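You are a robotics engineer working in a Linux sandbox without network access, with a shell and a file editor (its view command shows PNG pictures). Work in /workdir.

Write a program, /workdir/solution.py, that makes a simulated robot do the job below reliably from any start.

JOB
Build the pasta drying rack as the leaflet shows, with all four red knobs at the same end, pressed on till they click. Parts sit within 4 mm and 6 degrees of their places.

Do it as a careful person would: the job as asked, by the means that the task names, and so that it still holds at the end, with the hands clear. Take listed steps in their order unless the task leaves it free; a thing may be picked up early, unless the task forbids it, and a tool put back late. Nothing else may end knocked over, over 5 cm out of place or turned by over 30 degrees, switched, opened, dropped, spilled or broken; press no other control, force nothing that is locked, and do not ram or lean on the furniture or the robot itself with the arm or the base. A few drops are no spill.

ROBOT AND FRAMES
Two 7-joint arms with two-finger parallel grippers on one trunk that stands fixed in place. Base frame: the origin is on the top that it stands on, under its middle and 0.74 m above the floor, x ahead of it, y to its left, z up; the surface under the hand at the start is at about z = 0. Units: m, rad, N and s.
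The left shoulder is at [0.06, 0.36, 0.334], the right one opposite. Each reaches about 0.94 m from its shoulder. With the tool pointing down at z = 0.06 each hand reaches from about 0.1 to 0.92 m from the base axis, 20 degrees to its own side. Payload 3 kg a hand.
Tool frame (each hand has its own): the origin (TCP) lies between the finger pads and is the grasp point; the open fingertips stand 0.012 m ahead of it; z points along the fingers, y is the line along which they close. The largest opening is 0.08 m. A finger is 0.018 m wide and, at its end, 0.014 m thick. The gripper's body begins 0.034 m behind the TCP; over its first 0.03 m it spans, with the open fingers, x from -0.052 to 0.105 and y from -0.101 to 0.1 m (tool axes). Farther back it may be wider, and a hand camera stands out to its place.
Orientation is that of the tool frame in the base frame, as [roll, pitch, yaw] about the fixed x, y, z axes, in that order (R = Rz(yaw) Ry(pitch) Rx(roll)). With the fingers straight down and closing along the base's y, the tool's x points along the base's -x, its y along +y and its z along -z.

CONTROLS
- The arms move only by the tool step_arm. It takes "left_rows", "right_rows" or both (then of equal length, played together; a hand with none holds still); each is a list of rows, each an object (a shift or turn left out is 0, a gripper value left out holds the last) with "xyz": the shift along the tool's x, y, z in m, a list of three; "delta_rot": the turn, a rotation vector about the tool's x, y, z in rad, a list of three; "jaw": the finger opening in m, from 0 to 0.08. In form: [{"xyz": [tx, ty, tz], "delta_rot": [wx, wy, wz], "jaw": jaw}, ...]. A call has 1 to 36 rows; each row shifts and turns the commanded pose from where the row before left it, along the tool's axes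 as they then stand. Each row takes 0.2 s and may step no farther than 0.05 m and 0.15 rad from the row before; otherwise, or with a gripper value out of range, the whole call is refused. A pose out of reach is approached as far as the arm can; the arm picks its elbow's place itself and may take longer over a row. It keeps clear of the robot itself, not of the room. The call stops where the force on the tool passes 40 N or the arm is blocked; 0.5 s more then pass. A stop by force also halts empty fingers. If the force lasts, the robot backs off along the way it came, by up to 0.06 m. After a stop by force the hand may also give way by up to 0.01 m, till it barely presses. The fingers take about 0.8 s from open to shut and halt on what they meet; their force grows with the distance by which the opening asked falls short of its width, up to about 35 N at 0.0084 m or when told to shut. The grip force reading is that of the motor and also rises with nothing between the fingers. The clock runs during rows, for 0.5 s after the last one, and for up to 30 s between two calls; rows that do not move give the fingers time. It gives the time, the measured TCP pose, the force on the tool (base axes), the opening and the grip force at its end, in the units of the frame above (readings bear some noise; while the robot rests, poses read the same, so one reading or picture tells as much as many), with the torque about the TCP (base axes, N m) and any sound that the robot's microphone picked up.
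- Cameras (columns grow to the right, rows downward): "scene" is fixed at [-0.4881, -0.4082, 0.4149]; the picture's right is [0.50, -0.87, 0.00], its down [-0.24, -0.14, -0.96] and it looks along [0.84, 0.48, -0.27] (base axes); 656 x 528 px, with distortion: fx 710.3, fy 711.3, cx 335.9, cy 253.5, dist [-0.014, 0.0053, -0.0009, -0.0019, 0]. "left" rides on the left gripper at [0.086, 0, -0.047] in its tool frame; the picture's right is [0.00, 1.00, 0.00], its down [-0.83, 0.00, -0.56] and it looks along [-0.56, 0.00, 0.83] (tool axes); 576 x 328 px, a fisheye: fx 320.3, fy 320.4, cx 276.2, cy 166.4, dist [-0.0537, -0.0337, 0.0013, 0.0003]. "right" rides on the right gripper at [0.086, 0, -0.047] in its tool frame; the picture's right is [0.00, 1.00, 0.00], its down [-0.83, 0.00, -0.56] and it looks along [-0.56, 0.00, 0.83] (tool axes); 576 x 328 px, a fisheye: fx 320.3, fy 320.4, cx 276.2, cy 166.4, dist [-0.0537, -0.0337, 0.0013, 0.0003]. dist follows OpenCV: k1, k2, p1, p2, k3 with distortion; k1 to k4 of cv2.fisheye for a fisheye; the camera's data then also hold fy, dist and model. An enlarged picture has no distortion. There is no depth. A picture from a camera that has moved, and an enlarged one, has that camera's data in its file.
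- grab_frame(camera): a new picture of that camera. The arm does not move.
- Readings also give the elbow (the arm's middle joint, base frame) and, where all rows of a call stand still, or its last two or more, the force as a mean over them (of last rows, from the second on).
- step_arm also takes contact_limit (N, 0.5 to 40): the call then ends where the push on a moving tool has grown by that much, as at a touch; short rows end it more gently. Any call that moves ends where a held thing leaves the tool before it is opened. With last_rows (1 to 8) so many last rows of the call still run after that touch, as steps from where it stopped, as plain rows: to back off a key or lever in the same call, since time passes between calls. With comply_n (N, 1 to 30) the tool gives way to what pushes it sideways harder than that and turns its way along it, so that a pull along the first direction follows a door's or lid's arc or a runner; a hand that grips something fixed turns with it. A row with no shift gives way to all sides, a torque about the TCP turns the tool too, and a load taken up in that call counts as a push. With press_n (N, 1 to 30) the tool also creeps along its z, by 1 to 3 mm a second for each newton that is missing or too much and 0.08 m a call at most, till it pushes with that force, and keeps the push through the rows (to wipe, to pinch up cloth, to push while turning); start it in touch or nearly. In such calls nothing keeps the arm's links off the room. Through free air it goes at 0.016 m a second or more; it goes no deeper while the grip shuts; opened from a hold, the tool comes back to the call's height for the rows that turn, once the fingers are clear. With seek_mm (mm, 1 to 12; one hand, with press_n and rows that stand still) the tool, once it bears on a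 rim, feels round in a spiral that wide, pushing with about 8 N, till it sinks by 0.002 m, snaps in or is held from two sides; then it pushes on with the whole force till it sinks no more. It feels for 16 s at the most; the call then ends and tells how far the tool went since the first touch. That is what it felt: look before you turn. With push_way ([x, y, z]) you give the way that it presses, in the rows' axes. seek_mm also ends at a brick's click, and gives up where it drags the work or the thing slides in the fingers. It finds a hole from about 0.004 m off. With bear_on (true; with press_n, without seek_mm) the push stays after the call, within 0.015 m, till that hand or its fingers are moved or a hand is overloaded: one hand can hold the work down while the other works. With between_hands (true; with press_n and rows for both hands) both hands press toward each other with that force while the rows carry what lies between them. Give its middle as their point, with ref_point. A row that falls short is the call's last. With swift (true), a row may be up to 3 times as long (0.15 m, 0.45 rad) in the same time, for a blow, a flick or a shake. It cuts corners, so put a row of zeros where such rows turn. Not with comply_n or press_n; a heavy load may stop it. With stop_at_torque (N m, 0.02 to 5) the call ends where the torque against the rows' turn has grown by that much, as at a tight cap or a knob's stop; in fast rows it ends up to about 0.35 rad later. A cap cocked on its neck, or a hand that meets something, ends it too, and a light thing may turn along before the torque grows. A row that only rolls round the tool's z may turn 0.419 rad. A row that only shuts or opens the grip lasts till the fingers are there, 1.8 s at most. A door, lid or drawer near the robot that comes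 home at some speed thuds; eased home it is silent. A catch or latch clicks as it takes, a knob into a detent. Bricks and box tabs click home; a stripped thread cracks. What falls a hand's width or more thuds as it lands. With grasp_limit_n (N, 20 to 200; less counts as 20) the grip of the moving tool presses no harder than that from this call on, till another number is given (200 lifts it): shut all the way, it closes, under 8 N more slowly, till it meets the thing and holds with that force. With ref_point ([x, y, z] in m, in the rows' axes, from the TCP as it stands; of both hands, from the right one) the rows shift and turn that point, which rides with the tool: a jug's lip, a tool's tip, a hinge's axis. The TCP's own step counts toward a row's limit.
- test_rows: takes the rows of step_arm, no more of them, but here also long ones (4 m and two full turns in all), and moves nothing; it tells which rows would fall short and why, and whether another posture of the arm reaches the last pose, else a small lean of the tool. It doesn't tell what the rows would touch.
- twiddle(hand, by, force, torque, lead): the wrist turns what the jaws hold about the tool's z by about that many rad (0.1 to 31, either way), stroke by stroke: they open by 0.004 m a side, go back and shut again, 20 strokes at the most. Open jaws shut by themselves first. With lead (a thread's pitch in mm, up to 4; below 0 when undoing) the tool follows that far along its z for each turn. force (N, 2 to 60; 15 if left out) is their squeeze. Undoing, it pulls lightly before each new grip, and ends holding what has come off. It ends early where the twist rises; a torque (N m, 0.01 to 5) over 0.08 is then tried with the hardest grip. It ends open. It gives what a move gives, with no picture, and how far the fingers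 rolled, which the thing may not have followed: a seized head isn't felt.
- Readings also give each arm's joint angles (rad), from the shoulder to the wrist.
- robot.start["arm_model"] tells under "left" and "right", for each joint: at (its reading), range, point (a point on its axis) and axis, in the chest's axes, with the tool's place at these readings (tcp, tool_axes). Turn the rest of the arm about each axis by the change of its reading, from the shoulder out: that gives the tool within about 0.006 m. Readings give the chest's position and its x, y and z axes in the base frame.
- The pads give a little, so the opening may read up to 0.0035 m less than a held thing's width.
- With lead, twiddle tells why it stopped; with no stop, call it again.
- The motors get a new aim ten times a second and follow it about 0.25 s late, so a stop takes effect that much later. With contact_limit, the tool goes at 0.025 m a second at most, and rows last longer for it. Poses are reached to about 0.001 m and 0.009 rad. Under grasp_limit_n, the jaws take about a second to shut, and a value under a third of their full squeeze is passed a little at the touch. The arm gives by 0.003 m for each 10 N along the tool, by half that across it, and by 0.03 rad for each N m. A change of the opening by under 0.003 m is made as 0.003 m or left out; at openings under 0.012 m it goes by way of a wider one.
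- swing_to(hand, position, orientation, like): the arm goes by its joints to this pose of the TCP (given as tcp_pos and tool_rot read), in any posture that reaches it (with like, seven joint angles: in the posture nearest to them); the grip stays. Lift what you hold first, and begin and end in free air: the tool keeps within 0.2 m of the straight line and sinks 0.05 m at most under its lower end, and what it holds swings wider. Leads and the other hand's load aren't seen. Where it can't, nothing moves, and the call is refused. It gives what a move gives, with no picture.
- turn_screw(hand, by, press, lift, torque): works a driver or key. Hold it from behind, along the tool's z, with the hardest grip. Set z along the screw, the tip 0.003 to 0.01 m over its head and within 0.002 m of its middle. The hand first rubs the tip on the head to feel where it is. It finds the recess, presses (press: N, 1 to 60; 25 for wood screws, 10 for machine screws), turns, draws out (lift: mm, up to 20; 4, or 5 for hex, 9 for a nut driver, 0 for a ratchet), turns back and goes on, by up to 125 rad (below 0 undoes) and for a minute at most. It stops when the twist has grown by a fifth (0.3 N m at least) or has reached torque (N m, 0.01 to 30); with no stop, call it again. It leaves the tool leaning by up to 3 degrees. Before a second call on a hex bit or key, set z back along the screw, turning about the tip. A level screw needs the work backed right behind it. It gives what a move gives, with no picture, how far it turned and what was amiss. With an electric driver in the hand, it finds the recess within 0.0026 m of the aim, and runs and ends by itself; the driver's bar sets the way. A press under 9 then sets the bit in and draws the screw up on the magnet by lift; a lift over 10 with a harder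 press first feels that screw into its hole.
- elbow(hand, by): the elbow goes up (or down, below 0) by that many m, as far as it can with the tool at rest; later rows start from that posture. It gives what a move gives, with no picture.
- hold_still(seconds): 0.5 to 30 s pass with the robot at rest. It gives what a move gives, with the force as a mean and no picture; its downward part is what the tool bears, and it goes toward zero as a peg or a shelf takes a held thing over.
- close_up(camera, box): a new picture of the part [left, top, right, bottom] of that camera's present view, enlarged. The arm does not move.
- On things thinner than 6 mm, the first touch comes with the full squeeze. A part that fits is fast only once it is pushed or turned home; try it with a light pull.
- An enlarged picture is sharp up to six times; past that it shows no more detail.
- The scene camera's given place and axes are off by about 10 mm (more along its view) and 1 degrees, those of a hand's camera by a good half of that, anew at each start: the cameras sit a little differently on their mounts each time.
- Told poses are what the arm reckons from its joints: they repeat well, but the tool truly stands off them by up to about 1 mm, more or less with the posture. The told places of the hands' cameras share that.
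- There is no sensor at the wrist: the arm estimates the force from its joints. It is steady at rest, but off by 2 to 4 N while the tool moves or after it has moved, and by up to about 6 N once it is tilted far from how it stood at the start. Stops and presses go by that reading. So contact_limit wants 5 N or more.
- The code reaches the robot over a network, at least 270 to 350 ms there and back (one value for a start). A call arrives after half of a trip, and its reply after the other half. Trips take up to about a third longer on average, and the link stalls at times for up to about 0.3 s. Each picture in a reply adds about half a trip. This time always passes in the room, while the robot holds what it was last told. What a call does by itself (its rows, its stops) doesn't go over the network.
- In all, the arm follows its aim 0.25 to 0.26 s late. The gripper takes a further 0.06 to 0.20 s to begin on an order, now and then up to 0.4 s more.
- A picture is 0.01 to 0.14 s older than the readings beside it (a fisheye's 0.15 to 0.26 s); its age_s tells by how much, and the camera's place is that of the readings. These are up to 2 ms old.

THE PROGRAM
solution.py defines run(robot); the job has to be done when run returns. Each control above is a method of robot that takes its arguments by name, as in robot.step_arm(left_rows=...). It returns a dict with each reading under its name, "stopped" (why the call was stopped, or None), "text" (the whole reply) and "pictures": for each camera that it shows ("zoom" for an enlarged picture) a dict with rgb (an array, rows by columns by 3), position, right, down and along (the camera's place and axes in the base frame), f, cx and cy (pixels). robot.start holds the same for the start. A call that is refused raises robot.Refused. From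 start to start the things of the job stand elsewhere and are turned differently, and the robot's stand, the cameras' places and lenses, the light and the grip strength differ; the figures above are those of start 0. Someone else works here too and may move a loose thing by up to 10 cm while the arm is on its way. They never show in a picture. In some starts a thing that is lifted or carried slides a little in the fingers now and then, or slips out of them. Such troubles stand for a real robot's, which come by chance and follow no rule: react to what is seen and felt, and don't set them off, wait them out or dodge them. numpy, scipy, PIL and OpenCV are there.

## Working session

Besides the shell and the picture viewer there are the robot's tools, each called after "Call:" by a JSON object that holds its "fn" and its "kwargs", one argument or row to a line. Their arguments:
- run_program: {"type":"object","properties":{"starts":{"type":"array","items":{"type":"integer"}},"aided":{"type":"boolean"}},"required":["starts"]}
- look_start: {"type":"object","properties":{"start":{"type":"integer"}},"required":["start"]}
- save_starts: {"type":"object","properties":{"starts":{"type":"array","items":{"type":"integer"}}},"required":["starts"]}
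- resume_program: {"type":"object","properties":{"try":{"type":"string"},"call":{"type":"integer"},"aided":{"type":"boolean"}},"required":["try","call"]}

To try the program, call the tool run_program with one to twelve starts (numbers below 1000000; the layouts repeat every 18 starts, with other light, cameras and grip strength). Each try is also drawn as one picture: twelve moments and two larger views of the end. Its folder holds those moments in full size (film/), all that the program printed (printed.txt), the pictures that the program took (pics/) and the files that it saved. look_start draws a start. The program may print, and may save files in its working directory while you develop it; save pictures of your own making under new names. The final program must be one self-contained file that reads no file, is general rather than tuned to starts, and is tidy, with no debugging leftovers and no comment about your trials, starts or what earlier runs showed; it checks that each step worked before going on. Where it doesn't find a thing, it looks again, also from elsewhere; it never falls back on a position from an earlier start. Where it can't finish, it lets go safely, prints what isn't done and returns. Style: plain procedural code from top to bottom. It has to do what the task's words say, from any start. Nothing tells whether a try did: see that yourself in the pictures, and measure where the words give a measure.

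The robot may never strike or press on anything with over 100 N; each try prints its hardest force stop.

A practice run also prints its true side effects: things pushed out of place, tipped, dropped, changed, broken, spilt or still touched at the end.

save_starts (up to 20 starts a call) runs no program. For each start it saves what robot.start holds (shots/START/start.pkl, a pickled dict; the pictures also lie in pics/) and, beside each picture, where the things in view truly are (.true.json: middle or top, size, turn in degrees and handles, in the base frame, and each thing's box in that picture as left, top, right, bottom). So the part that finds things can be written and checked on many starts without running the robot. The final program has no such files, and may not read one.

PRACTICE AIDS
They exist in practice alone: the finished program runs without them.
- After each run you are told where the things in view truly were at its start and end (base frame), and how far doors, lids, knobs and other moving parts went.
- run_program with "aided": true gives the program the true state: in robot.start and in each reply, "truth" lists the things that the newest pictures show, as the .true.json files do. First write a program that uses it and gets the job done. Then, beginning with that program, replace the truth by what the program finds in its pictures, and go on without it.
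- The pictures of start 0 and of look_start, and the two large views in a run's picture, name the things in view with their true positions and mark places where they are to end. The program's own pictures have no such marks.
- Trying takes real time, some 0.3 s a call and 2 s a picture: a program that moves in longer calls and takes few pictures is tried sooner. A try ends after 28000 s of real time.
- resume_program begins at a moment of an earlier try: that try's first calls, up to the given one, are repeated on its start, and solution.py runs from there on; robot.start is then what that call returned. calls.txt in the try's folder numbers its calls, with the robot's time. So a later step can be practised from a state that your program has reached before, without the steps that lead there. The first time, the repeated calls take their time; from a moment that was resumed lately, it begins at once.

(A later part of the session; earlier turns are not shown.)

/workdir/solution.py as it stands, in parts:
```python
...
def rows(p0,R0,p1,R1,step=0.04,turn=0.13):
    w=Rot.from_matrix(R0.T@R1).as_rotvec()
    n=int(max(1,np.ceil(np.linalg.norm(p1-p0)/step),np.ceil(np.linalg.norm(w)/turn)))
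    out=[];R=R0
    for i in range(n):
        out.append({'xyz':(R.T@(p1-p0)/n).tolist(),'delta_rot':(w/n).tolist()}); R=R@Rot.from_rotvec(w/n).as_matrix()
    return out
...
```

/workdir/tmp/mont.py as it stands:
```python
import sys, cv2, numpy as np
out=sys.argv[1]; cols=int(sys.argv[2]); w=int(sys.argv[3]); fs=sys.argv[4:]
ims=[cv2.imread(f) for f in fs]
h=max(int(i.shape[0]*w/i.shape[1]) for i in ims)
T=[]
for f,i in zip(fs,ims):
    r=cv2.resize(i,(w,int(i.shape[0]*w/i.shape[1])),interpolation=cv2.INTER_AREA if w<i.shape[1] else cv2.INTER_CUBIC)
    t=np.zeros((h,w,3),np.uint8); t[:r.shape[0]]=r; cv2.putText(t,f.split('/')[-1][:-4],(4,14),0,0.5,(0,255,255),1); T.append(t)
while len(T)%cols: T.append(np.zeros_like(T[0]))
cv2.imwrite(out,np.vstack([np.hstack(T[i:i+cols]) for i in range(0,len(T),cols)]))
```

```bash
cd /workdir; cut -c1-420 runs/004*/printed.txt | head -90; python3 tmp/mont.py tmp/m.png 4 490 $(ls runs/004_start0/pics/*.png | tail -20)
```

```text
[{'name': 'pasta rack base', 'centre': [0.238, 0.144, 0.019], 'size': [0.25, 0.12, 0.037], 'yaw': 61.0, 'tilt': 0, 'foot_top_z': [0.0, 0.037]}, {'name': 'flour tray', 'centre': [0.372, -0.082, 0.018], 'size': [0.13, 0.05, 0.016], 'yaw': 171.0, 'tilt': 0, 'foot_top_z': [0.01, 0.026]}, {'name': 'rack upright', 'centre': [0.278, -0.21, 0.094], 'size': [0.012, 0.17, 0.168], 'yaw': -90.0, 'tilt': 0, 'foot_top_z': [0.01, 0
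left go err mm [-0.5  0.   0.1] mrad [-1.6 -5.   3.6] None [] [0.6, -0.9, -0.2] [-0.241, -0.834, -0.049, 2.618, -0.033, 1.353, -0.264] 1.5 1.2
time_s: 1.5
left_tcp_pos: [0.3495, 0.45, 0.4001]
left_tool_rot: [-3.14, 0.005, -3.138]
left_wrist_force: [0.6, -0.9, -0.2]
left_moment: [0.21, 0.13, -0.05]
left_gripper_width: 0.08
left_finger_force: 0.1
left_joint angles: [-0.241, -0.834, -0.049, 2.618, -0.033, 1.353, -0.264]
left_elbow: [-0.1148, 0.321, 0.607]
right_tcp_pos: [0.4848, -0.0138, 0.2882]
right_tool_rot: [-3.141, 0.0, 3.141]
right_wrist_force: [-0.4, 0.4, 0.4]
right_moment: [-0.04, 0.01, 0.07]
right_gripper_width: 0.08
right_finger_force: 0.1
right_joint angles: [0.602, 0.047, 0.082, 2.128, -0.005, 0.967, 0.686]
right_elbow: [0.136, -0.2989, 0.6461]
left joints allow a turn about the tool's z of: [4.363, -3.491]
chest position: [-0.0, 0.0, 0.3339]
chest axes: [[1.0, 0.0, 0.0], [0.0, 1.0, 0.0], [0.0, 0.0, 1.0]]
right go err mm [-0.3 -0.1  0.2] mrad [ 3.6 -4.   0.4] None [] [0.3, 2.1, -0.8] [0.52, -0.735, -0.014, 2.56, -0.007, 1.311, 0.511] 3.8 1.5
left go err mm [-0.4  0.6  0.1] mrad [ 1.3  1.6 -4.5] None [] [-0.9, -0.6, 0.6] [-0.298, -0.463, -0.051, 2.428, -0.215, 1.738, -0.316] 5.6 1.2
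left go err mm [ 1.  -0.5 -0.6] mrad [ 1.8 -0.4  1.2] None [] [0.1, 0.2, 0.5] [-0.546, -1.04, -0.019, 2.915, 0.106, 1.499, 0.475] 8.8 2.0
left go err mm [0.1 0.2 0.2] mrad [-1.6 -4.9 -1.3] None [] [-0.4, -3.1, -0.5] [-0.176, -1.087, -0.433, 2.913, -0.651, 1.365, -1.262] 13.5 3.0
left go err mm [0.2 0.  0.1] mrad [-0.6  1.5  1.7] None [] [-0.1, 0.7, -0.7] [-0.466, -1.246, -0.234, 2.995, -0.311, 1.545, -0.49] 16.6 1.9
left go err mm [-0.5  0.  -0.4] mrad [1.4 4.6 1.7] None [] [0.2, -1.8, -1.9] [-0.689, -0.463, -0.253, 2.702, 0.251, 1.37, 0.574] 20.6 2.4
left go err mm [-0.6 55.5 -0.6] mrad [ 4.0000e-01  2.3000e+00 -1.9989e+03] None [] [3.4, -1.8, -1.4] [-2.086, -1.663, 0.906, 3.035, 1.367, 2.149, 0.88] 24.3 2.5
left go err mm [-0.  -0.2  0.1] mrad [-4.6  5.6 -9.5] None [] [-1.5, 0.7, -0.3] [-1.627, -1.002, 1.096, 2.505, 0.354, 1.672, -1.038] 29.9 3.6
taken ['stopped', 'text', 'taken', 'truth', 'pictures']
0.42 times; it has an f, cx and cy of its own {'position': array([0.2684, 0.4989, 0.4005]), 'right': array([ 0.003 ,  1.    , -0.0033]), 'down': array([ 1.e+00, -3.e-03,  2.e-04]), 'along': array([ 2.0e-04, -3.3e-03, -1.0e+00]), 'f': 134.3, 'cx': 287.8, 'cy': 287.8, 'age_s': 0.243} (576, 576, 3)
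3.65 times; it has an f, cx and cy of its own {'position': array([0.2683, 0.4989, 0.4005]), 'right': array([ 0.003 ,  1.    , -0.0034]), 'down': array([ 1.e+00, -3.e-03,  2.e-04]), 'along': array([ 2.0e-04, -3.4e-03, -1.0e+00]), 'f': 1169.9, 'cx': 292.5, 'cy': 253.5, 'age_s': 0.234} (576, 576, 3)
1.61 times; it has an f, cx and cy of its own {'position': array([0.2683, 0.4989, 0.4005]), 'right': array([ 0.003 ,  1.    , -0.0034]), 'down': array([ 1.e+00, -3.e-03,  2.e-04]), 'along': array([ 2.0e-04, -3.4e-03, -1.0e+00]), 'f': 517.1, 'cx': 758.1, 'cy': -5.8, 'age_s': 0.256} (576, 576, 3)
right go err mm [ 0.6 -0.6  0.9] mrad [-1.3 -0.4  2.5] None [] [0.1, -2.3, -0.1] [0.586, -0.34, -0.079, 2.328, 0.255, 1.679, 0.476] 33.7 1.4
right go err mm [-0.3  0.4 -0.8] mrad [ 4.1 -0.6 -0. ] None [] [1.1, 0.1, 1.6] [0.799, -0.817, -0.044, 2.803, -0.101, 1.407, -0.244] 36.9 1.9
right go err mm [ 0.6 -0.6 -0.7] mrad [ -6.    2.8 -11. ] None [] [-1.5, -1.0, -0.5] [0.485, -0.787, 0.328, 2.812, 0.548, 1.101, 1.529] 41.6 2.9
right go err mm [0.1 0.2 0.3] mrad [ 5.5 -3.5  5.6] None [] [-0.7, 0.9, 0.3] [0.723, -0.948, 0.176, 2.892, 0.278, 1.318, 0.724] 44.8 2.2
right go err mm [-0.5 -0.2 -0.2] mrad [0.4 1.3 5.9] None [] [0.3, -0.9, 1.9] [0.88, -0.243, 0.141, 2.505, -0.276, 1.4, -0.449] 48.8 2.5
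right go err mm [-0.2 81.  -0. ] mrad [-4.3000e+00 -1.3000e+00 -2.9348e+03] None [] [0.5, 0.5, 0.9] [0.902, -0.298, 0.15, 2.567, -0.351, 1.342, -0.581] 50.8 1.2
right go err mm [-0.  -0.3 -0.4] mrad [-3.  -0.4 -3.6] None [] [-0.7, -0.1, -1.0] [0.607, -0.297, -0.094, 2.419, 0.255, 1.546, 0.452] 55.1 3.0
taken ['stopped', 'text', 'taken', 'truth', 'pictures']
0.42 times; it has an f, cx and cy of its own {'position': array([ 0.2774, -0.1489,  0.4003]), 'right': array([-0.002 ,  1.    , -0.0021]), 'down': array([1.    , 0.002 , 0.0047]), 'along': array([ 0.0047, -0.0021, -1.    ]), 'f': 134.3, 'cx': 287.8, 'cy': 287.8, 'age_s': 0.206} (576, 576, 3)
3.65 times; it has an f, cx and cy of its own {'position': array([ 0.2774, -0.1489,  0.4003]), 'right': array([-0.0021,  1.    , -0.0021]), 'down': array([1.    , 0.0021, 0.0047]), 'along': array([ 0.0047, -0.0021, -1.    ]), 'f': 1169.9, 'cx': 292.5, 'cy': 253.5, 'age_s': 0.184} (576, 576, 3)
1.61 times; it has an f, cx and cy of its own {'position': array([ 0.2774, -0.1489,  0.4003]), 'right': array([-0.0021,  1.    , -0.0021]), 'down': array([1.    , 0.0021, 0.0047]), 'along': array([ 0.0047, -0.0021, -1.    ]), 'f': 517.1, 'cx': 758.1, 'cy': -5.8, 'age_s': 0.195} (576, 576, 3)
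zero [0.3227, -0.1506, 0.3125] [-3.138, -0.594, 3.14] [-0.4, -0.3, -0.9]
zero [0.3227, -0.1506, 0.3125] [-3.138, -0.594, 3.14] [-0.5, -0.4, -0.9]
zero [0.3227, -0.1506, 0.3125] [-3.138, -0.594, 3.14] [-0.6, -0.4, -0.9]
zero [0.3226, -0.1506, 0.3125] [-3.138, -0.594, 3.14] [-0.6, -0.4, -1.0]
0.0003 [0.3227, -0.1506, 0.3125] [-3.138, -0.594, 3.14] [-0.5, -0.3, -0.9]
0.0003 [0.3227, -0.1506, 0.3125] [-3.138, -0.594, 3.14] [-0.5, -0.3, -0.7]
0.0003 [0.323, -0.1499, 0.3125] [-3.138, -0.594, 3.141] [-0.6, -0.1, -0.7]
0.0003 [0.3225, -0.1491, 0.3127] [-3.138, -0.594, 3.141] [0.2, -0.7, -1.2]
0.0003 [0.3225, -0.1491, 0.3127] [-3.138, -0.594, 3.141] [0.1, -0.7, -1.2]
0.0003 [0.3225, -0.1491, 0.3127] [-3.138, -0.594, 3.141] [0.2, -0.6, -1.2]
-0.0003 [0.3225, -0.1491, 0.3126] [-3.138, -0.594, 3.141] [0.2, -0.8, -1.2]
-0.0003 [0.3225, -0.1491, 0.3126] [-3.138, -0.594, 3.141] [0.2, -0.8, -1.1]
-0.0003 [0.3225, -0.1491, 0.3126] [-3.138, -0.594, 3.141] [0.2, -0.8, -1.2]
-0.0003 [0.3229, -0.1498, 0.3126] [-3.138, -0.594, 3.141] [0.6, 0.2, -0.2]
-0.0003 [0.3229, -0.1498, 0.3126] [-3.138, -0.594, 3.141] [0.7, 0.1, -0.2]
-0.0003 [0.3229, -0.1498, 0.3126] [-3.138, -0.594, 3.141] [0.6, 0.2, -0.2]
time_s: 76.8
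left_tcp_pos: [0.3129, 0.4998, 0.313]
left_tool_rot: [-3.136, -0.599, 3.135]
left_wrist_force: [-0.8, 1.1, -0.5]
left_mean force: [-0.82, 1.02, -0.36]
left_moment: [0.05, -0.09, -0.25]
left_gripper_width: 0.08
left_finger_force: 0.0
left_joint angles: [-1.625, -1.0, 1.094, 2.505, 0.354, 1.674, -1.033]
left_elbow: [0.147, 0.1191, 0.5371]
right_tcp_pos: [0.3229, -0.1498, 0.3126]
right_tool_rot: [-3.138, -0.594, 3.141]
right_wrist_force: [0.6, 0.3, -0.2]
right_mean force: [0.62, 0.21, -0.29]
right_moment: [0.05, 0.33, 0.0]
right_gripper_width: 0.08
right_finger_force: 0.0
right_joint angles: [0.607, -0.295, -0.093, 2.419, 0.255, 1.546, 0.45]
right_elbow: [0.0531, -0.3739, 0.6601]
chest position: [-0.0, 0.0, 0.3339]
chest axes: [[1.0, 0.0, 0.0], [0.0, 1.0, 0.0], [0.0, 0.0, 1.0]]
{'stopped': None, 'text': 'every row is in reach', 'every row is in reach': '', 'truth': [{'name': 'pasta rack base', 'centre': [0.238, 0.144, 0.019], 'size': [0.25, 0.12, 0.037], 'yaw': 61.0, 'tilt': 0, 'foot_top_z': [0.0, 0.037]}, {'name': 'flour tray', 'centre': [0.372, -0.082, 0.018], 'size': [0.13, 0.05, 0.016], 'yaw': 171.0, 'tilt': 0, 'foot_top_z': [0.01, 0.026]}, {'name': 'rack upright', 'centre': [0.278, -0.
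```

View /workdir/tmp/m.png

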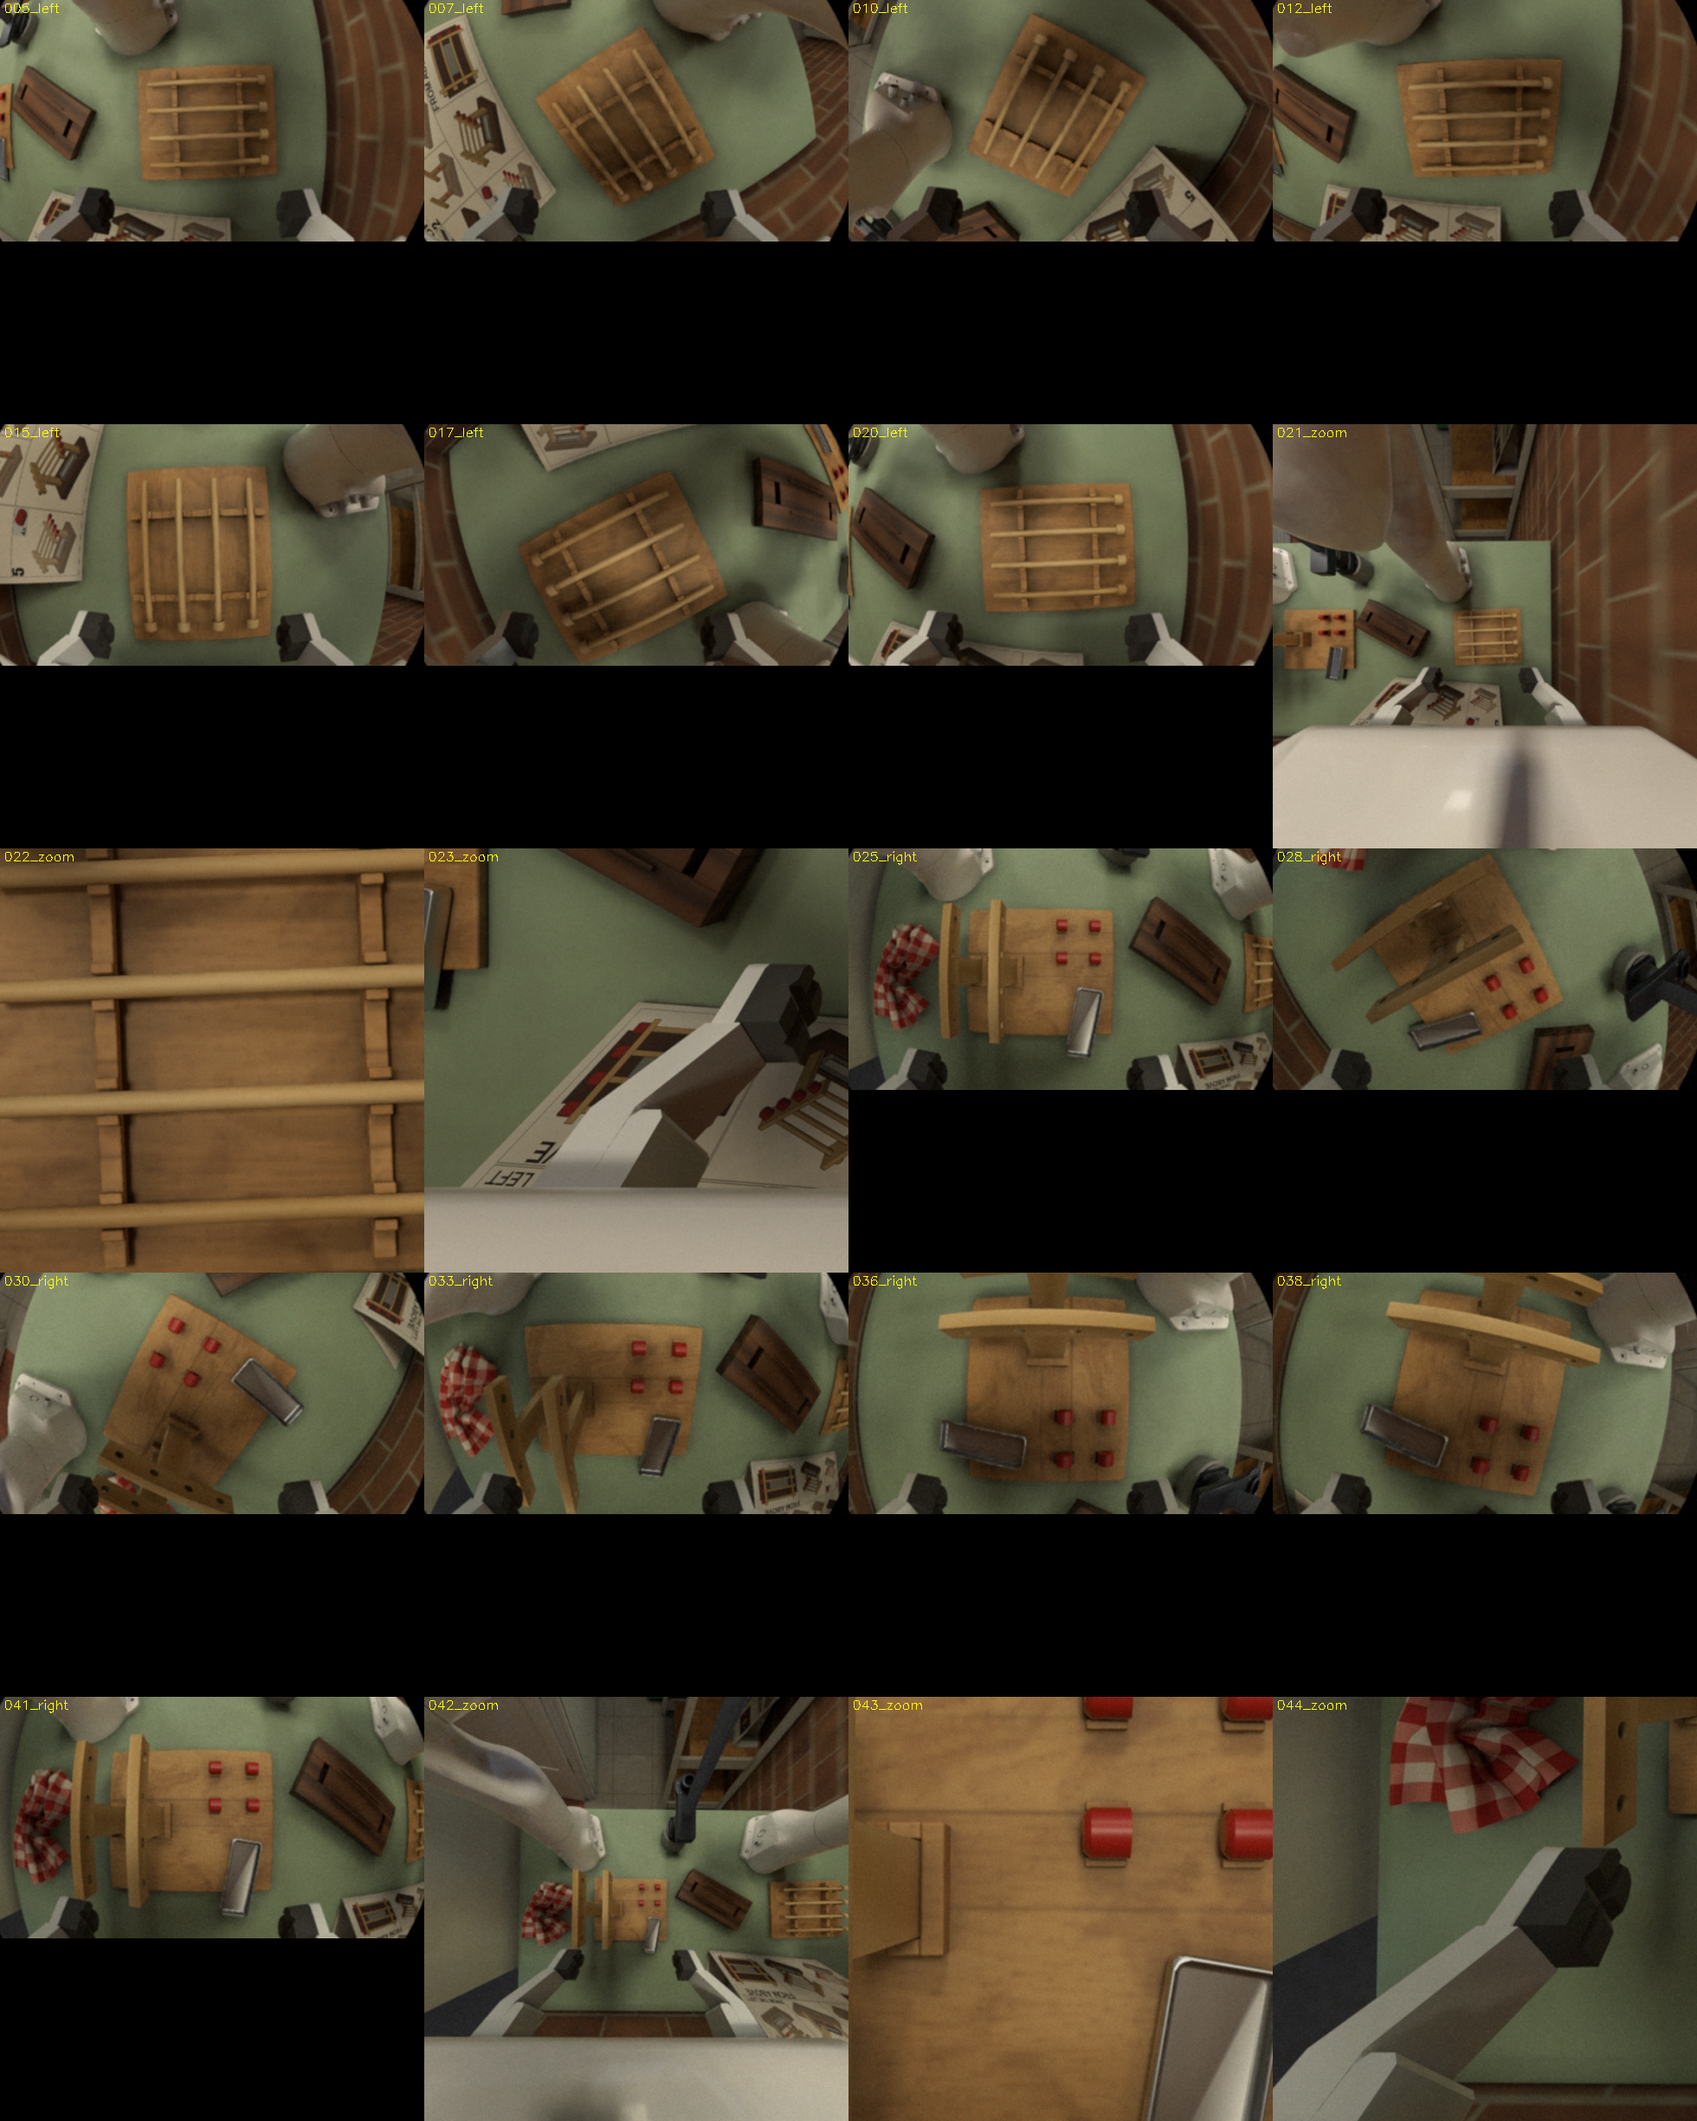

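```bash
cd /workdir; cat > tmp/lay.py <<'E'
import pickle, json, numpy as np
L={}
for s in range(18):
    T={}
    for c in ['scene','left','right']:
        for t in json.load(open(f'shots/{s}/pics/000_{c}.true.json'))['things']:
            T[(t['name'],tuple(t['centre']))]=t
    L[s]=list(T.values())
    g=lambda n:[t for t in T.values() if t['name']==n]
    r=g('drying rod');u=g('rack upright');k=g('rod knob')
    print(s,'rods',r[0]['centre'][:2],r[3]['centre'][:2],r[0]['yaw']%180,'up',u[0]['centre'][:2],u[1]['centre'][:2],u[0]['yaw'],'knob',k[0]['centre'][:2],k[3]['centre'][:2],[x['yaw'] for x in k],'leaf',g('pasta rack leaflet')[0]['centre'][:2])
pickle.dump(L,open('tmp/layouts.pkl','wb'))
for s in range(0,18,3):
    d=pickle.load(open(f'shots/{s}/start.pkl','rb'))
    for c in ('left','right'):
        p=d['pictures'][c]
        from scipy.spatial.transform import Rotation as Rot
        R=Rot.from_euler('xyz',d[c+'_tool_rot']).as_matrix()
        print(s,c,p['f'],p['cx'],p['cy'],p['dist'],np.round(R.T@(p['position']-d[c+'_tcp_pos']),4),np.round(R.T@p['along'],4),np.round(R.T@p['right'],4))
import cv2
K=np.array([[320.3,0,276.2],[0,320.4,166.4],[0,0,1]]);D=np.array([-0.0537, -0.0337, 0.0013, 0.0003])
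for b,f,cx,cy in (([200,100,350,250],1169.9,292.5,253.5),([20,230,170,328],517.1,758.1,-5.8)):
    P=np.array([[x,y] for x in (b[0],(b[0]+b[2])/2,b[2]) for y in (b[1],(b[1]+b[3])/2,b[3])],float)
    u=cv2.fisheye.undistortPoints(P[None],K,D)[0]
    print(u.min(0),u.max(0),u[4],'got',-cx/f,(576-cx)/f,-cy/f,(576-cy)/f)
E
python3 tmp/lay.py; cat runs/004_start0/calls.txt | cut -c1-200 | sed -n 12,16p
```

```text
0 rods [0.196, 0.512] [0.346, 0.517] 2.0 up [0.278, -0.21] [0.278, -0.275] -90.0 knob [0.193, -0.065] [0.253, -0.125] [0.0, 0.0, 0.0, 0.0] leaf [0.547, 0.342]
1 rods [0.237, 0.499] [0.376, 0.44] 157.0 up [0.388, -0.209] [0.407, -0.272] -74.0 knob [0.266, -0.094] [0.34, -0.135] [16.0, 16.0, 16.0, 16.0] leaf [0.596, 0.356]
2 rods [0.242, 0.364] [0.389, 0.332] 168.0 up [0.315, -0.362] [0.31, -0.427] -94.0 knob [0.242, -0.211] [0.297, -0.276] [-5.0, -5.0, -5.0, -5.0] leaf [0.582, 0.263]
3 rods [0.257, 0.328] [0.406, 0.347] 7.0 up [0.304, -0.363] [0.305, -0.428] -89.0 knob [0.216, -0.22] [0.277, -0.278] [1.0, 1.0, 1.0, 1.0] leaf [0.606, 0.233]
4 rods [0.229, 0.418] [0.38, 0.422] 2.0 up [0.342, -0.242] [0.347, -0.307] -86.0 knob [0.246, -0.104] [0.311, -0.159] [4.0, 4.0, 4.0, 4.0] leaf [0.543, 0.317]
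5 rods [0.245, 0.563] [0.395, 0.547] 174.0 up [0.328, -0.16] [0.328, -0.225] -90.0 knob [0.243, -0.015] [0.303, -0.075] [0.0, 0.0, 0.0, 0.0] leaf [0.596, 0.498]
6 rods [0.227, 0.412] [0.374, 0.444] 12.0 up [0.354, -0.252] [0.367, -0.316] -78.0 knob [0.241, -0.127] [0.312, -0.174] [12.0, 12.0, 12.0, 12.0] leaf [0.579, 0.34]
7 rods [0.242, 0.335] [0.392, 0.34] 2.0 up [0.321, -0.25] [0.318, -0.315] -93.0 knob [0.243, -0.101] [0.3, -0.163] [-3.0, -3.0, -3.0, -3.0] leaf [0.567, 0.323]
8 rods [0.24, 0.502] [0.39, 0.488] 175.0 up [0.328, -0.21] [0.328, -0.275] -90.0 knob [0.243, -0.065] [0.303, -0.125] [0.0, 0.0, 0.0, 0.0] leaf [0.581, 0.361]
9 rods [0.251, 0.443] [0.4, 0.418] 170.0 up [0.332, -0.206] [0.314, -0.268] -107.0 knob [0.292, -0.043] [0.333, -0.117] [-17.0, -17.0, -17.0, -17.0] leaf [0.574, 0.363]
10 rods [0.194, 0.472] [0.344, 0.485] 5.0 up [0.271, -0.214] [0.272, -0.279] -89.0 knob [0.183, -0.071] [0.244, -0.13] [1.0, 1.0, 1.0, 1.0] leaf [0.553, 0.433]
11 rods [0.253, 0.446] [0.399, 0.486] 15.0 up [0.318, -0.198] [0.319, -0.263] -89.0 knob [0.231, -0.055] [0.292, -0.114] [1.0, 1.0, 1.0, 1.0] leaf [0.609, 0.427]
12 rods [0.258, 0.348] [0.407, 0.37] 9.0 up [0.329, -0.258] [0.333, -0.323] -86.0 knob [0.233, -0.12] [0.297, -0.175] [4.0, 4.0, 4.0, 4.0] leaf [0.607, 0.304]
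13 rods [0.253, 0.299] [0.404, 0.293] 178.0 up [0.33, -0.349] [0.335, -0.414] -85.0 knob [0.233, -0.212] [0.298, -0.266] [5.0, 5.0, 5.0, 5.0] leaf [0.574, 0.194]
14 rods [0.239, 0.398] [0.387, 0.423] 10.0 up [0.422, -0.2] [0.442, -0.262] -72.0 knob [0.297, -0.088] [0.372, -0.127] [18.0, 18.0, 18.0, 18.0] leaf [0.585, 0.349]
15 rods [0.258, 0.364] [0.402, 0.405] 16.0 up [0.326, -0.301] [0.315, -0.365] -100.0 knob [0.266, -0.144] [0.316, -0.213] [-10.0, -10.0, -10.0, -10.0] leaf [0.597, 0.302]
16 rods [0.251, 0.367] [0.385, 0.299] 153.0 up [0.387, -0.362] [0.394, -0.427] -84.0 knob [0.288, -0.227] [0.354, -0.28] [6.0, 6.0, 6.0, 6.0] leaf [0.602, 0.263]
17 rods [0.221, 0.39] [0.372, 0.393] 1.0 up [0.302, -0.258] [0.297, -0.323] -94.0 knob [0.226, -0.108] [0.282, -0.171] [-4.0, -4.0, -4.0, -4.0] leaf [0.544, 0.343]
0 left 320.3 276.2 166.4 [-0.0537 -0.0337  0.0013  0.0003] [ 0.0863 -0.0016 -0.0469] [-0.5633  0.0017  0.8263] [ 0.0013  1.     -0.0012]
0 right 320.3 276.2 166.4 [-0.0537 -0.0337  0.0013  0.0003] [ 0.0865  0.0013 -0.0476] [-0.5637  0.0026  0.826 ] [ 0.0024  1.     -0.0016]
3 left 320.3 276.2 166.4 [-0.0537 -0.0337  0.0013  0.0003] [ 0.0863 -0.0014 -0.047 ] [-0.5628 -0.0015  0.8266] [-2.0e-04  1.0e+00  1.6e-03]
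3 right 320.3 276.2 166.4 [-0.0537 -0.0337  0.0013  0.0003] [ 0.0866  0.0013 -0.0472] [-5.632e-01 -6.000e-04  8.263e-01] [6.e-04 1.e+00 1.e-03]
6 left 320.3 276.2 166.4 [-0.0537 -0.0337  0.0013  0.0003] [ 0.0867 -0.0013 -0.047 ] [-5.635e-01  6.000e-04  8.261e-01] [-3.e-04  1.e+00 -8.e-04]
6 right 320.3 276.2 166.4 [-0.0537 -0.0337  0.0013  0.0003] [ 0.0866  0.0018 -0.0474] [-5.633e-01  8.000e-04  8.262e-01] [ 7.e-04  1.e+00 -5.e-04]
9 left 320.3 276.2 166.4 [-0.0537 -0.0337  0.0013  0.0003] [ 0.0862 -0.0016 -0.047 ] [-0.5619  0.0014  0.8272] [ 4.0e-04  1.0e+00 -1.4e-03]
9 right 320.3 276.2 166.4 [-0.0537 -0.0337  0.0013  0.0003] [ 0.0866  0.0015 -0.0472] [-0.5621  0.0016  0.8271] [ 1.8e-03  1.0e+00 -7.0e-04]
12 left 320.3 276.2 166.4 [-0.0537 -0.0337  0.0013  0.0003] [ 0.0862 -0.0017 -0.0469] [-5.628e-01  3.000e-04  8.266e-01] [8.e-04 1.e+00 3.e-04]
12 right 320.3 276.2 166.4 [-0.0537 -0.0337  0.0013  0.0003] [ 0.0866  0.0014 -0.0473] [-0.5628  0.0011  0.8266] [ 9.e-04  1.e+00 -7.e-04]
15 left 320.3 276.2 166.4 [-0.0537 -0.0337  0.0013  0.0003] [ 0.0863 -0.0015 -0.0471] [-5.620e-01  8.000e-04  8.271e-01] [2.e-03 1.e+00 3.e-04]
15 right 320.3 276.2 166.4 [-0.0537 -0.0337  0.0013  0.0003] [ 0.0867  0.0015 -0.0471] [-5.626e-01 -6.000e-04  8.267e-01] [8.0e-04 1.0e+00 1.4e-03]
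[-0.25030593 -0.2157295 ] [0.24205756 0.27452815] [-0.00374755  0.02684908] got -0.2500213693478075 0.2423284041371057 -0.2166851867680998 0.2756645867168134
[-1.46657258  0.21110123] [-0.35260927  0.92476253] [-0.69913607  0.43431651] got -1.466060723264359 -0.3521562560433185 0.011216399149100753 1.125120866370141
12 20.9 s grab_frame
13 24.3 s step_arm
14 24.6 s grab_frame
15 29.9 s step_arm
16 30.2 s grab_frame
```

View /workdir/runs/004_start0/film.png

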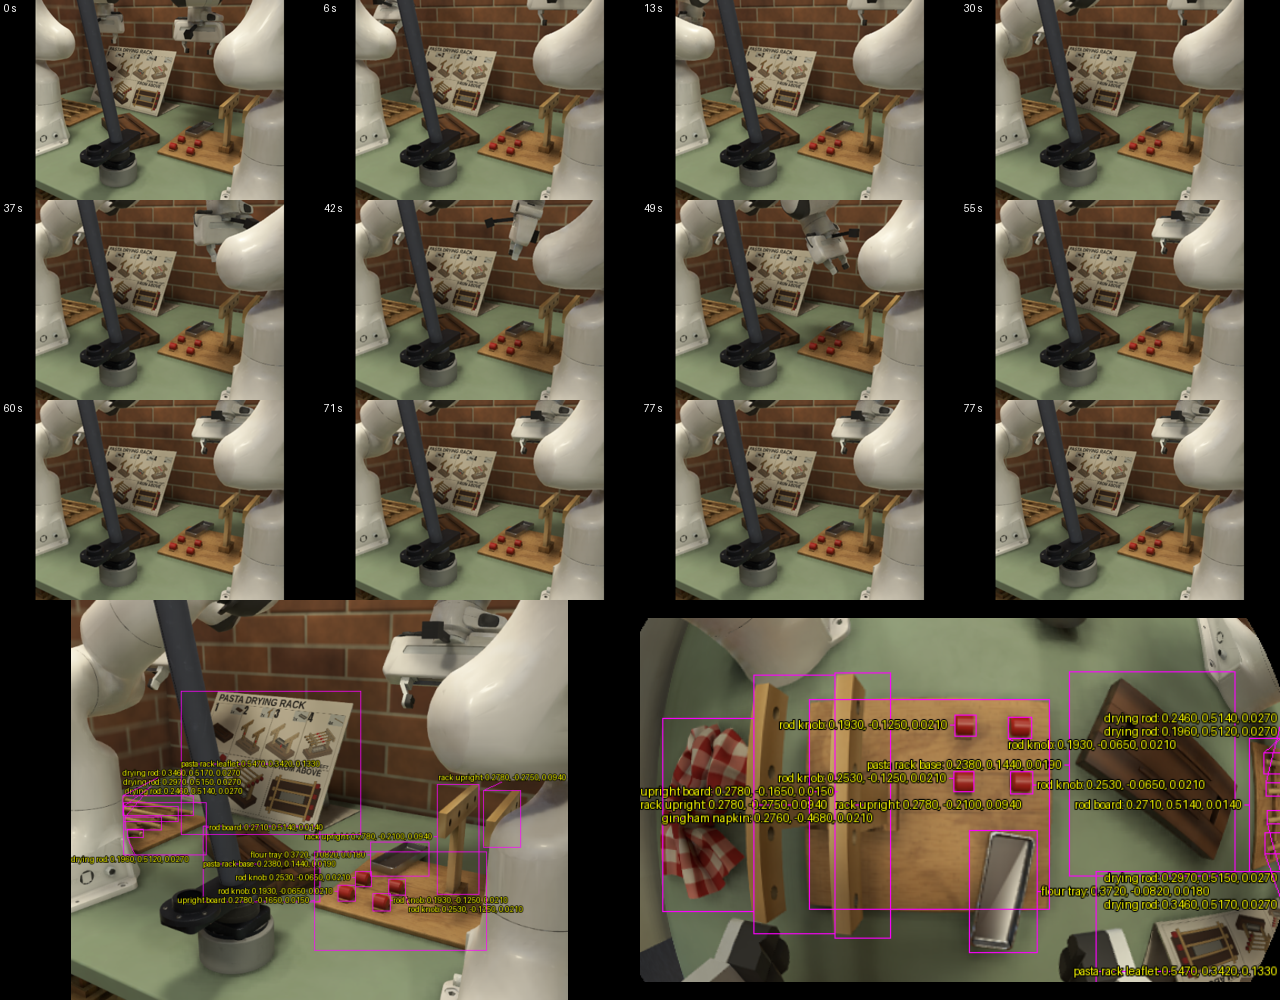

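```bash
cd /workdir; cat > dev/lib0.py <<'E'
import numpy as np, cv2, pickle, time
from scipy.spatial.transform import Rotation as Rot
from types import SimpleNamespace
S = SimpleNamespace(robot=None, read={}, aim={}, eye={}, log=[])
def frame(p=(0,0,0), R=None):
    T=np.eye(4); T[:3,3]=p
    if R is not None: T[:3,:3]=R
    return T
def shift(x=0,y=0,z=0): return frame((x,y,z))
def turn(axis,deg): return frame(R=Rot.from_euler(axis,deg,degrees=True).as_matrix())
def twist(v): return frame(v[:3],Rot.from_rotvec(v[3:6]).as_matrix())
def untwist(T): return np.r_[T[:3,3],Rot.from_matrix(T[:3,:3]).as_rotvec()]
inv=np.linalg.inv
def apply(T,P): return np.asarray(P,float)@T[:3,:3].T+T[:3,3]
def downward(p,heading,tilt=0,roll=0): return frame(p)@turn('z',heading)@turn('y',180+tilt)@turn('x',roll)
def tool(h): return frame(S.read[h+'_tcp_pos'],Rot.from_euler('xyz',S.read[h+'_tool_rot']).as_matrix())
def joints(h): return np.array(S.read[h+'_joint angles'])
def told(pic): return frame(pic['position'],Rot.from_matrix(np.c_[pic['right'],pic['down'],pic['along']]).as_matrix())
def call(name,**k):
    r=getattr(S.robot,name)(**k)
    S.read.update(r)
    return r
def forward(h,q):
    m=S.model[h]; T=np.eye(4); T[:3,3]=S.chest; P=[];A=[]
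    for a,p,d in zip(m['axis'],m['point'],q-m['at']):
        a=np.array(a)/np.linalg.norm(a)
        P.append(apply(T,p));A.append(T[:3,:3]@a)
        R=cv2.Rodrigues(a*d)[0]; T=T@frame(p-R@p,R)
    T=T@frame(m['tcp'],Rot.from_matrix(np.array(m['tool_axes']).T).as_matrix())
    P=np.array(P);A=np.array(A)
    return T,np.vstack([np.cross(A,T[:3,3]-P).T,A.T]),P
def gap(A,B): return np.r_[B[:3,3]-A[:3,3],Rot.from_matrix(B[:3,:3]@A[:3,:3].T).as_rotvec()]
def posture(h,T,q3=0.):
    lo,hi=np.array(S.model[h]['range']).T; s=1 if h=='right' else -1
    w=apply(T,(0,0,-0.2))
    az=np.arctan2(w[1]+s*0.36,w[0]-0.06); hd=np.arctan2(-T[0,1],T[1,1])
    q7=(s*(az-hd)-lo[6]+0.28)%(2*np.pi)+lo[6]-0.28
    q=np.array([s*az-q3,-0.3,q3,2.3,0,1.1,q7])
    for i in range(80):
        F,J,_=forward(h,q); e=gap(F,T)
        Ji=J.T@inv(J@J.T+1e-4*np.eye(6))
        g=np.maximum(0,lo+0.35-q)-np.maximum(0,q-hi+0.35); g[2]+=0.3*(q3-q[2])
        d=Ji@e+(np.eye(7)-Ji@J)@g*(i<70)
        q=np.clip(q+d*min(1,0.3/max(abs(d).max(),1e-9)),lo,hi)
    e=gap(forward(h,q)[0],T)
    return q,np.linalg.norm(e[:3])+0.2*np.linalg.norm(e[3:])
def rows_to(A,B,step=0.04,spin=0.13):
    w=untwist(inv(A)@B)[3:]; d=B[:3,3]-A[:3,3]
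    n=int(max(1,np.ceil(np.linalg.norm(d)/step),np.ceil(np.linalg.norm(w)/spin)))
    return [{'xyz':((A[:3,:3]@Rot.from_rotvec(w*i/n).as_matrix()).T@d/n).tolist(),'delta_rot':(w/n).tolist()} for i in range(n)]
def move(h,*Ts,step=0.04,spin=0.13,jaw=None,**k):
    A=S.aim[h]; rows=[]
    for T in Ts: rows+=rows_to(A,T,step,spin); A=T
    if jaw is not None: rows[0]['jaw']=jaw
    for i in range(0,len(rows),36):
        r=call('step_arm',**{h+'_rows':rows[i:i+36]},**k)
        if r['stopped']: break
    e=gap(tool(h),A); ok=not r['stopped'] and np.linalg.norm(e[:3])<0.012 and np.linalg.norm(e[3:])<0.05
    S.aim[h]=A if ok else tool(h)
    if not ok: print('MOVE short',h,np.round(e,4),extra(r))
    return ok
KNOWN=('time_s','left_','right_','chest')
def extra(r): return [l for l in r['text'].split('\n') if not l.startswith(KNOWN) and 'joints allow' not in l]
def swing(h,T):
    q,err=posture(h,T)
    try:
        r=call('swing_to',hand=h,position=T[:3,3].tolist(),orientation=Rot.from_matrix(T[:3,:3]).as_euler('xyz').tolist(),like=q.tolist())
    except S.robot.Refused as e:
        print('swing refused',h,err,e); return False
    S.aim[h]=T if not r['stopped'] else tool(h)
    print('swing',h,np.round(gap(tool(h),T)*1e3,1),np.round(joints(h)-q,2),r['time_s'],extra(r))
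    return True
def jaw(h,w,**k): return call('step_arm',**{h+'_rows':[{'jaw':w}]},**k)
def viewpoint(h,target,heading,tilt,dist,roll=0):
    T=downward((0,0,0),heading,tilt,roll); C=T@S.eye[h]
    T[:3,3]=np.array(target)-C[:3,2]*dist-C[:3,3]
    return T
def zoom(h,point,half,tag=''):
    L=S.lens[h]; c=apply(inv(tool(h)@S.eye[h]),point); u=c[:2]/c[2]; s=half/c[2]
    K=np.array([[L['f'],0,L['cx']],[0,L['fy'],L['cy']],[0,0,1]])
    px=cv2.fisheye.distortPoints((u+s*np.array([[-1,0],[1,0],[0,0.]]))[None],K,np.array(L['dist'],float))[0]
    H,W=L['rgb'].shape[:2]; v=np.clip(px[:,1].mean(),8,H-8)
    r=call('close_up',camera=h,box=[int(max(0,px[0,0])),int(v-8),int(min(W,px[1,0])),int(v+8)])
    p=dict(r['pictures']['zoom'],hand=h,tool=tool(h),q=joints(h),tag=tag,read={k:v for k,v in S.read.items() if k not in('pictures','arm_model','text')})
    S.log.append(p); return p
def begin(robot):
    S.robot=robot; S.read=dict(robot.start); S.model=robot.start['arm_model']; S.chest=robot.start['chest position']
    S.lens=robot.start['pictures']
    for h in ('left','right'):
        S.aim[h]=tool(h); S.eye[h]=inv(tool(h))@told(S.lens[h])
E
cat > dev/x1.py <<'E'
def run(robot):
    begin(robot)
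    try: main()
    finally: pickle.dump(S.log,open('log.pkl','wb'))
def main():
    T=S.robot.start['truth']; g=lambda n:[t for t in T if t['name']==n]
    b=g('pasta rack base')[0]; B=frame(b['centre'][:2]+[0.034])@turn('z',b['yaw']); c=B[:3,3]
    park={'left':downward((0.35,0.5,0.4),0),'right':downward((0.35,-0.4,0.4),0)}
    for h in park: swing(h,park[h])
    for h,s in (('left',-1),('right',1)):
        for hd,tilt,d,roll in ((0,34,0.35,0),(0,5,0.3,0),(45,20,0.3,15),(90,34,0.3,0),(90,0,0.25,0),(135,20,0.3,-15),(180,10,0.3,0),(180,34,0.3,0),(90,50,0.33,0),(45,34,0.22,0),(-45,34,0.3,0)):
            if swing(h,viewpoint(h,c,s*hd,tilt,d,roll*s)): zoom(h,c,0.15,'base')
        swing(h,viewpoint(h,(0.4,0.1,0),s*90,34,0.35))
        for w in (0.08,0.04,0.02,0.0):
            r=jaw(h,w); print(w,r[h+'_gripper_width'],r[h+'_finger_force'],r['time_s']); zoom(h,apply(tool(h),(0,0,0)),0.03+w/2,'fingers')
        jaw(h,0.08)
        if h=='left':
            rod=np.array(g('drying rod')[2]['centre'])
            for dy in (-0.1,0.1):
                swing(h,viewpoint(h,rod+(0,dy,0),0,34,0.17)); zoom(h,rod+(0,dy,0),0.03,'rod')
            swing(h,viewpoint(h,rod-(0.025,0,0),0,34,0.3)); zoom(h,rod-(0.025,0,0),0.15,'rods')
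        else:
            for dx in (-0.09,0.09):
                p=apply(B,(dx,0,0)); swing(h,viewpoint(h,p,90,34,0.17)); zoom(h,p,0.045,'slot')
            k=np.array(g('rod knob')[2]['centre']); u=np.array(g('rack upright')[0]['centre'])
            swing(h,downward((0.35,0.1,0.3),0))
            swing(h,viewpoint(h,u+(0,0,0.07),-70,-35,0.22)); zoom(h,u+(0,0,0.0),0.11,'upright'); zoom(h,u+(0,0,0.07),0.04,'upright')
            swing(h,viewpoint(h,k,-70,-10,0.25)); zoom(h,k,0.04,'knob')
            swing(h,downward((0.35,0.0,0.3),0))
            swing(h,viewpoint(h,k,0,34,0.35)); zoom(h,k,0.05,'knob')
            t=g('flour tray')[0]['centre']; swing(h,viewpoint(h,t,0,34,0.35)); zoom(h,t,0.08,'tray')
        swing(h,park[h])
    swing('left',downward((0.38,0.2,0.3),0))
    swing('right',viewpoint('right',(0.38,0.2,0.36),90,-56,0.33)); zoom('right',(0.38,0.2,0.42),0.16,'hand'); zoom('right',(0.38,0.2,0.31),0.05,'hand')
    swing('left',downward((0.38,0.2,0.3),-90)); jaw('left',0.02); zoom('right',(0.38,0.2,0.42),0.16,'hand'); zoom('right',(0.38,0.2,0.31),0.05,'hand')
E
cat dev/lib0.py dev/x1.py > solution.py
```

```text
(no output)
```

Call:
{"fn": "run_program", "kwargs": {
  "starts": [8],
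  "aided": true
}}

```text
start 8: the program ran to its end; ended at 132 s after 95 calls; force stops 0; side effects: none; picture: runs/005_start8/film.png
truly, at the start (base frame, m): pasta rack base middle [0.291, 0.128, 0.019], turned 93.0 degrees; flour tray middle [0.43, -0.101, 0.018], turned -125.0 degrees; rack upright middle [0.328, -0.21, 0.094], turned -90.0 degrees; rack upright middle [0.328, -0.275, 0.094], turned -90.0 degrees; drying rod middle [0.24, 0.502, 0.027], turned 175.0 degrees; drying rod middle [0.29, 0.497, 0.027], turned 175.0 degrees; drying rod middle [0.341, 0.492, 0.027], turned 175.0 degrees; drying rod middle [0.39, 0.488, 0.027], turned -5.0 degrees; rod knob middle [0.243, -0.065, 0.021], turned 0.0 degrees; rod knob middle [0.243, -0.125, 0.021], turned 0.0 degrees; rod knob middle [0.303, -0.065, 0.021], turned 0.0 degrees; rod knob middle [0.303, -0.125, 0.021], turned 0.0 degrees; pasta rack leaflet middle [0.581, 0.361, 0.133], turned -82.0 degrees; upright board middle [0.328, -0.165, 0.015], turned -90.0 degrees; rod board middle [0.315, 0.495, 0.014], turned -95.0 degrees
truly, at the end (base frame, m): pasta rack base middle [0.291, 0.128, 0.019], turned 93.0 degrees; flour tray middle [0.43, -0.101, 0.018], turned -125.0 degrees; rack upright middle [0.328, -0.21, 0.094], turned -90.0 degrees; rack upright middle [0.328, -0.275, 0.094], turned -90.0 degrees; drying rod middle [0.24, 0.502, 0.027], turned 175.0 degrees; drying rod middle [0.29, 0.497, 0.027], turned 175.0 degrees; drying rod middle [0.341, 0.492, 0.027], turned 175.0 degrees; drying rod middle [0.39, 0.488, 0.027], turned -5.0 degrees; rod knob middle [0.243, -0.065, 0.021], turned 0.0 degrees; rod knob middle [0.243, -0.125, 0.021], turned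 0.0 degrees; rod knob middle [0.303, -0.065, 0.021], turned 0.0 degrees; rod knob middle [0.303, -0.125, 0.021], turned 0.0 degrees; pasta rack leaflet middle [0.581, 0.361, 0.133], turned -82.0 degrees; rod board middle [0.315, 0.495, 0.014], turned -95.0 degrees; upright board middle [0.328, -0.165, 0.015], turned -90.0 degrees
]
swing left [-0.6 -0.2 -0.  -3.8  1.4  1. ] [ 0.01 -0.   -0.01  0.   -0.   -0.    0.  ] 52.7 []
swing left [-0.1 -0.6  0.1  3.6 -0.   0.6] [ 0.02  0.   -0.02 -0.   -0.01  0.    0.01] 55.2 []
swing right [ 0.4 -0.   0.3  3.   0.4 -0.4] [-0.  0.  0. -0. -0.  0.  0.] 58.3 []
swing right [-0.   0.6  0.4  1.6  0.3 -1.7] [-0.1 -0.   0.1  0.  -0.   0.   0. ] 60.6 []
swing right [ 0.1 -0.5 -0.   1.2 -1.5  1.9] [-0.06  0.    0.06 -0.   -0.02  0.    0.02] 63.1 []
swing right [-0.1 -0.5 -0.4  1.6 -1.3 -4.9] [-0.01  0.    0.01 -0.   -0.    0.   -0.  ] 65.7 []
swing right [ 0.3  0.2  0.  -2.   1.6  0.2] [-0.02 -0.    0.02  0.   -0.   -0.    0.  ] 68.8 []
swing right [ 0.4 -0.2  0.1 -0.3 -2.7  0.2] [-0.03  0.    0.04 -0.   -0.01  0.    0.01] 71.5 []
swing right [-0.5  0.   0.   1.6 -1.5 -1.7] [-0.07  0.    0.07 -0.   -0.01  0.    0.  ] 74.2 []
swing right [ 0.2  0.1  0.1 -0.3  1.6  1.8] [-0.15 -0.    0.15 -0.   -0.    0.01  0.  ] 76.7 []
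swing refused right 0.02210420732008652 it found no way there; nothing moved
swing right [-0.3  0.1 -0.3 -1.2 -0.6  2.7] [ 0. -0. -0.  0.  0. -0. -0.] 80.5 []
swing right [-0.4  0.6  0.4 -2.1 -0.2 -0.9] [ 0.03  0.   -0.03  0.    0.   -0.   -0.01] 83.4 []
swing right [ 0.6  0.2  0.1 -3.4  1.3  0.3] [-0.04 -0.    0.06  0.01 -0.02 -0.    0.02] 87.1 []
0.08 0.0801 0.1 88.1
0.04 0.0399 0.0 90.1
0.02 0.0201 0.0 92.1
0.0 0.0 34.4 93.9
swing right [ 0.6 -0.1 -0.3  1.6  4.6 -6.9] [-0.02 -0.    0.03  0.   -0.02  0.    0.01] 98.0 []
swing refused right 2.260855063589856e-16 it found no way there; nothing moved
swing right [ 0.2  0.2 -0.2 -1.6  4.  -1.6] [ 0.03 -0.   -0.03  0.   -0.   -0.01 -0.  ] 102.1 []
swing right [ 0.6  0.1  0.4  3.4 -0.2  3.8] [-0.05 -0.07  0.05 -0.    0.07  0.02 -0.06] 105.0 []
swing right [-0.5 -0.1 -0.2  1.5  0.1 -0.1] [-1.47 -0.9   1.51 -0.07  1.12  0.34 -0.43] 108.1 []
swing right [-0.1 -0.3  0.3  1.6 -2.  -1.6] [-0.02  0.    0.02 -0.    0.01  0.   -0.01] 112.2 []
swing right [ 0.2  0.2  0.4  3.   1.4 -3.6] [-0.   -0.    0.01  0.   -0.   -0.    0.  ] 113.9 []
swing right [ 0.1 -0.2  0.6  3.   1.4 -2.4] [-0.01  0.    0.01 -0.   -0.01 -0.    0.  ] 116.2 []
swing right [ 0.2  0.5 -0.3  1.6  2.   3.6] [ 0.01 -0.   -0.    0.   -0.   -0.    0.01] 119.5 []
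swing left [-0.4 -0.4  0.2  1.6 -0.   0.6] [-0.01 -0.    0.01 -0.    0.01 -0.   -0.01] 121.9 []
swing right [ 0.3  0.1 -0.1  0.4 -0.9  1.9] [-0. -0.  0.  0.  0. -0.  0.] 125.2 []
swing left [ 0.  -0.1  0.2 -2.  -1.6  3.8] [ 0.01  0.   -0.01 -0.   -0.01  0.    0.  ] 129.4 []
```

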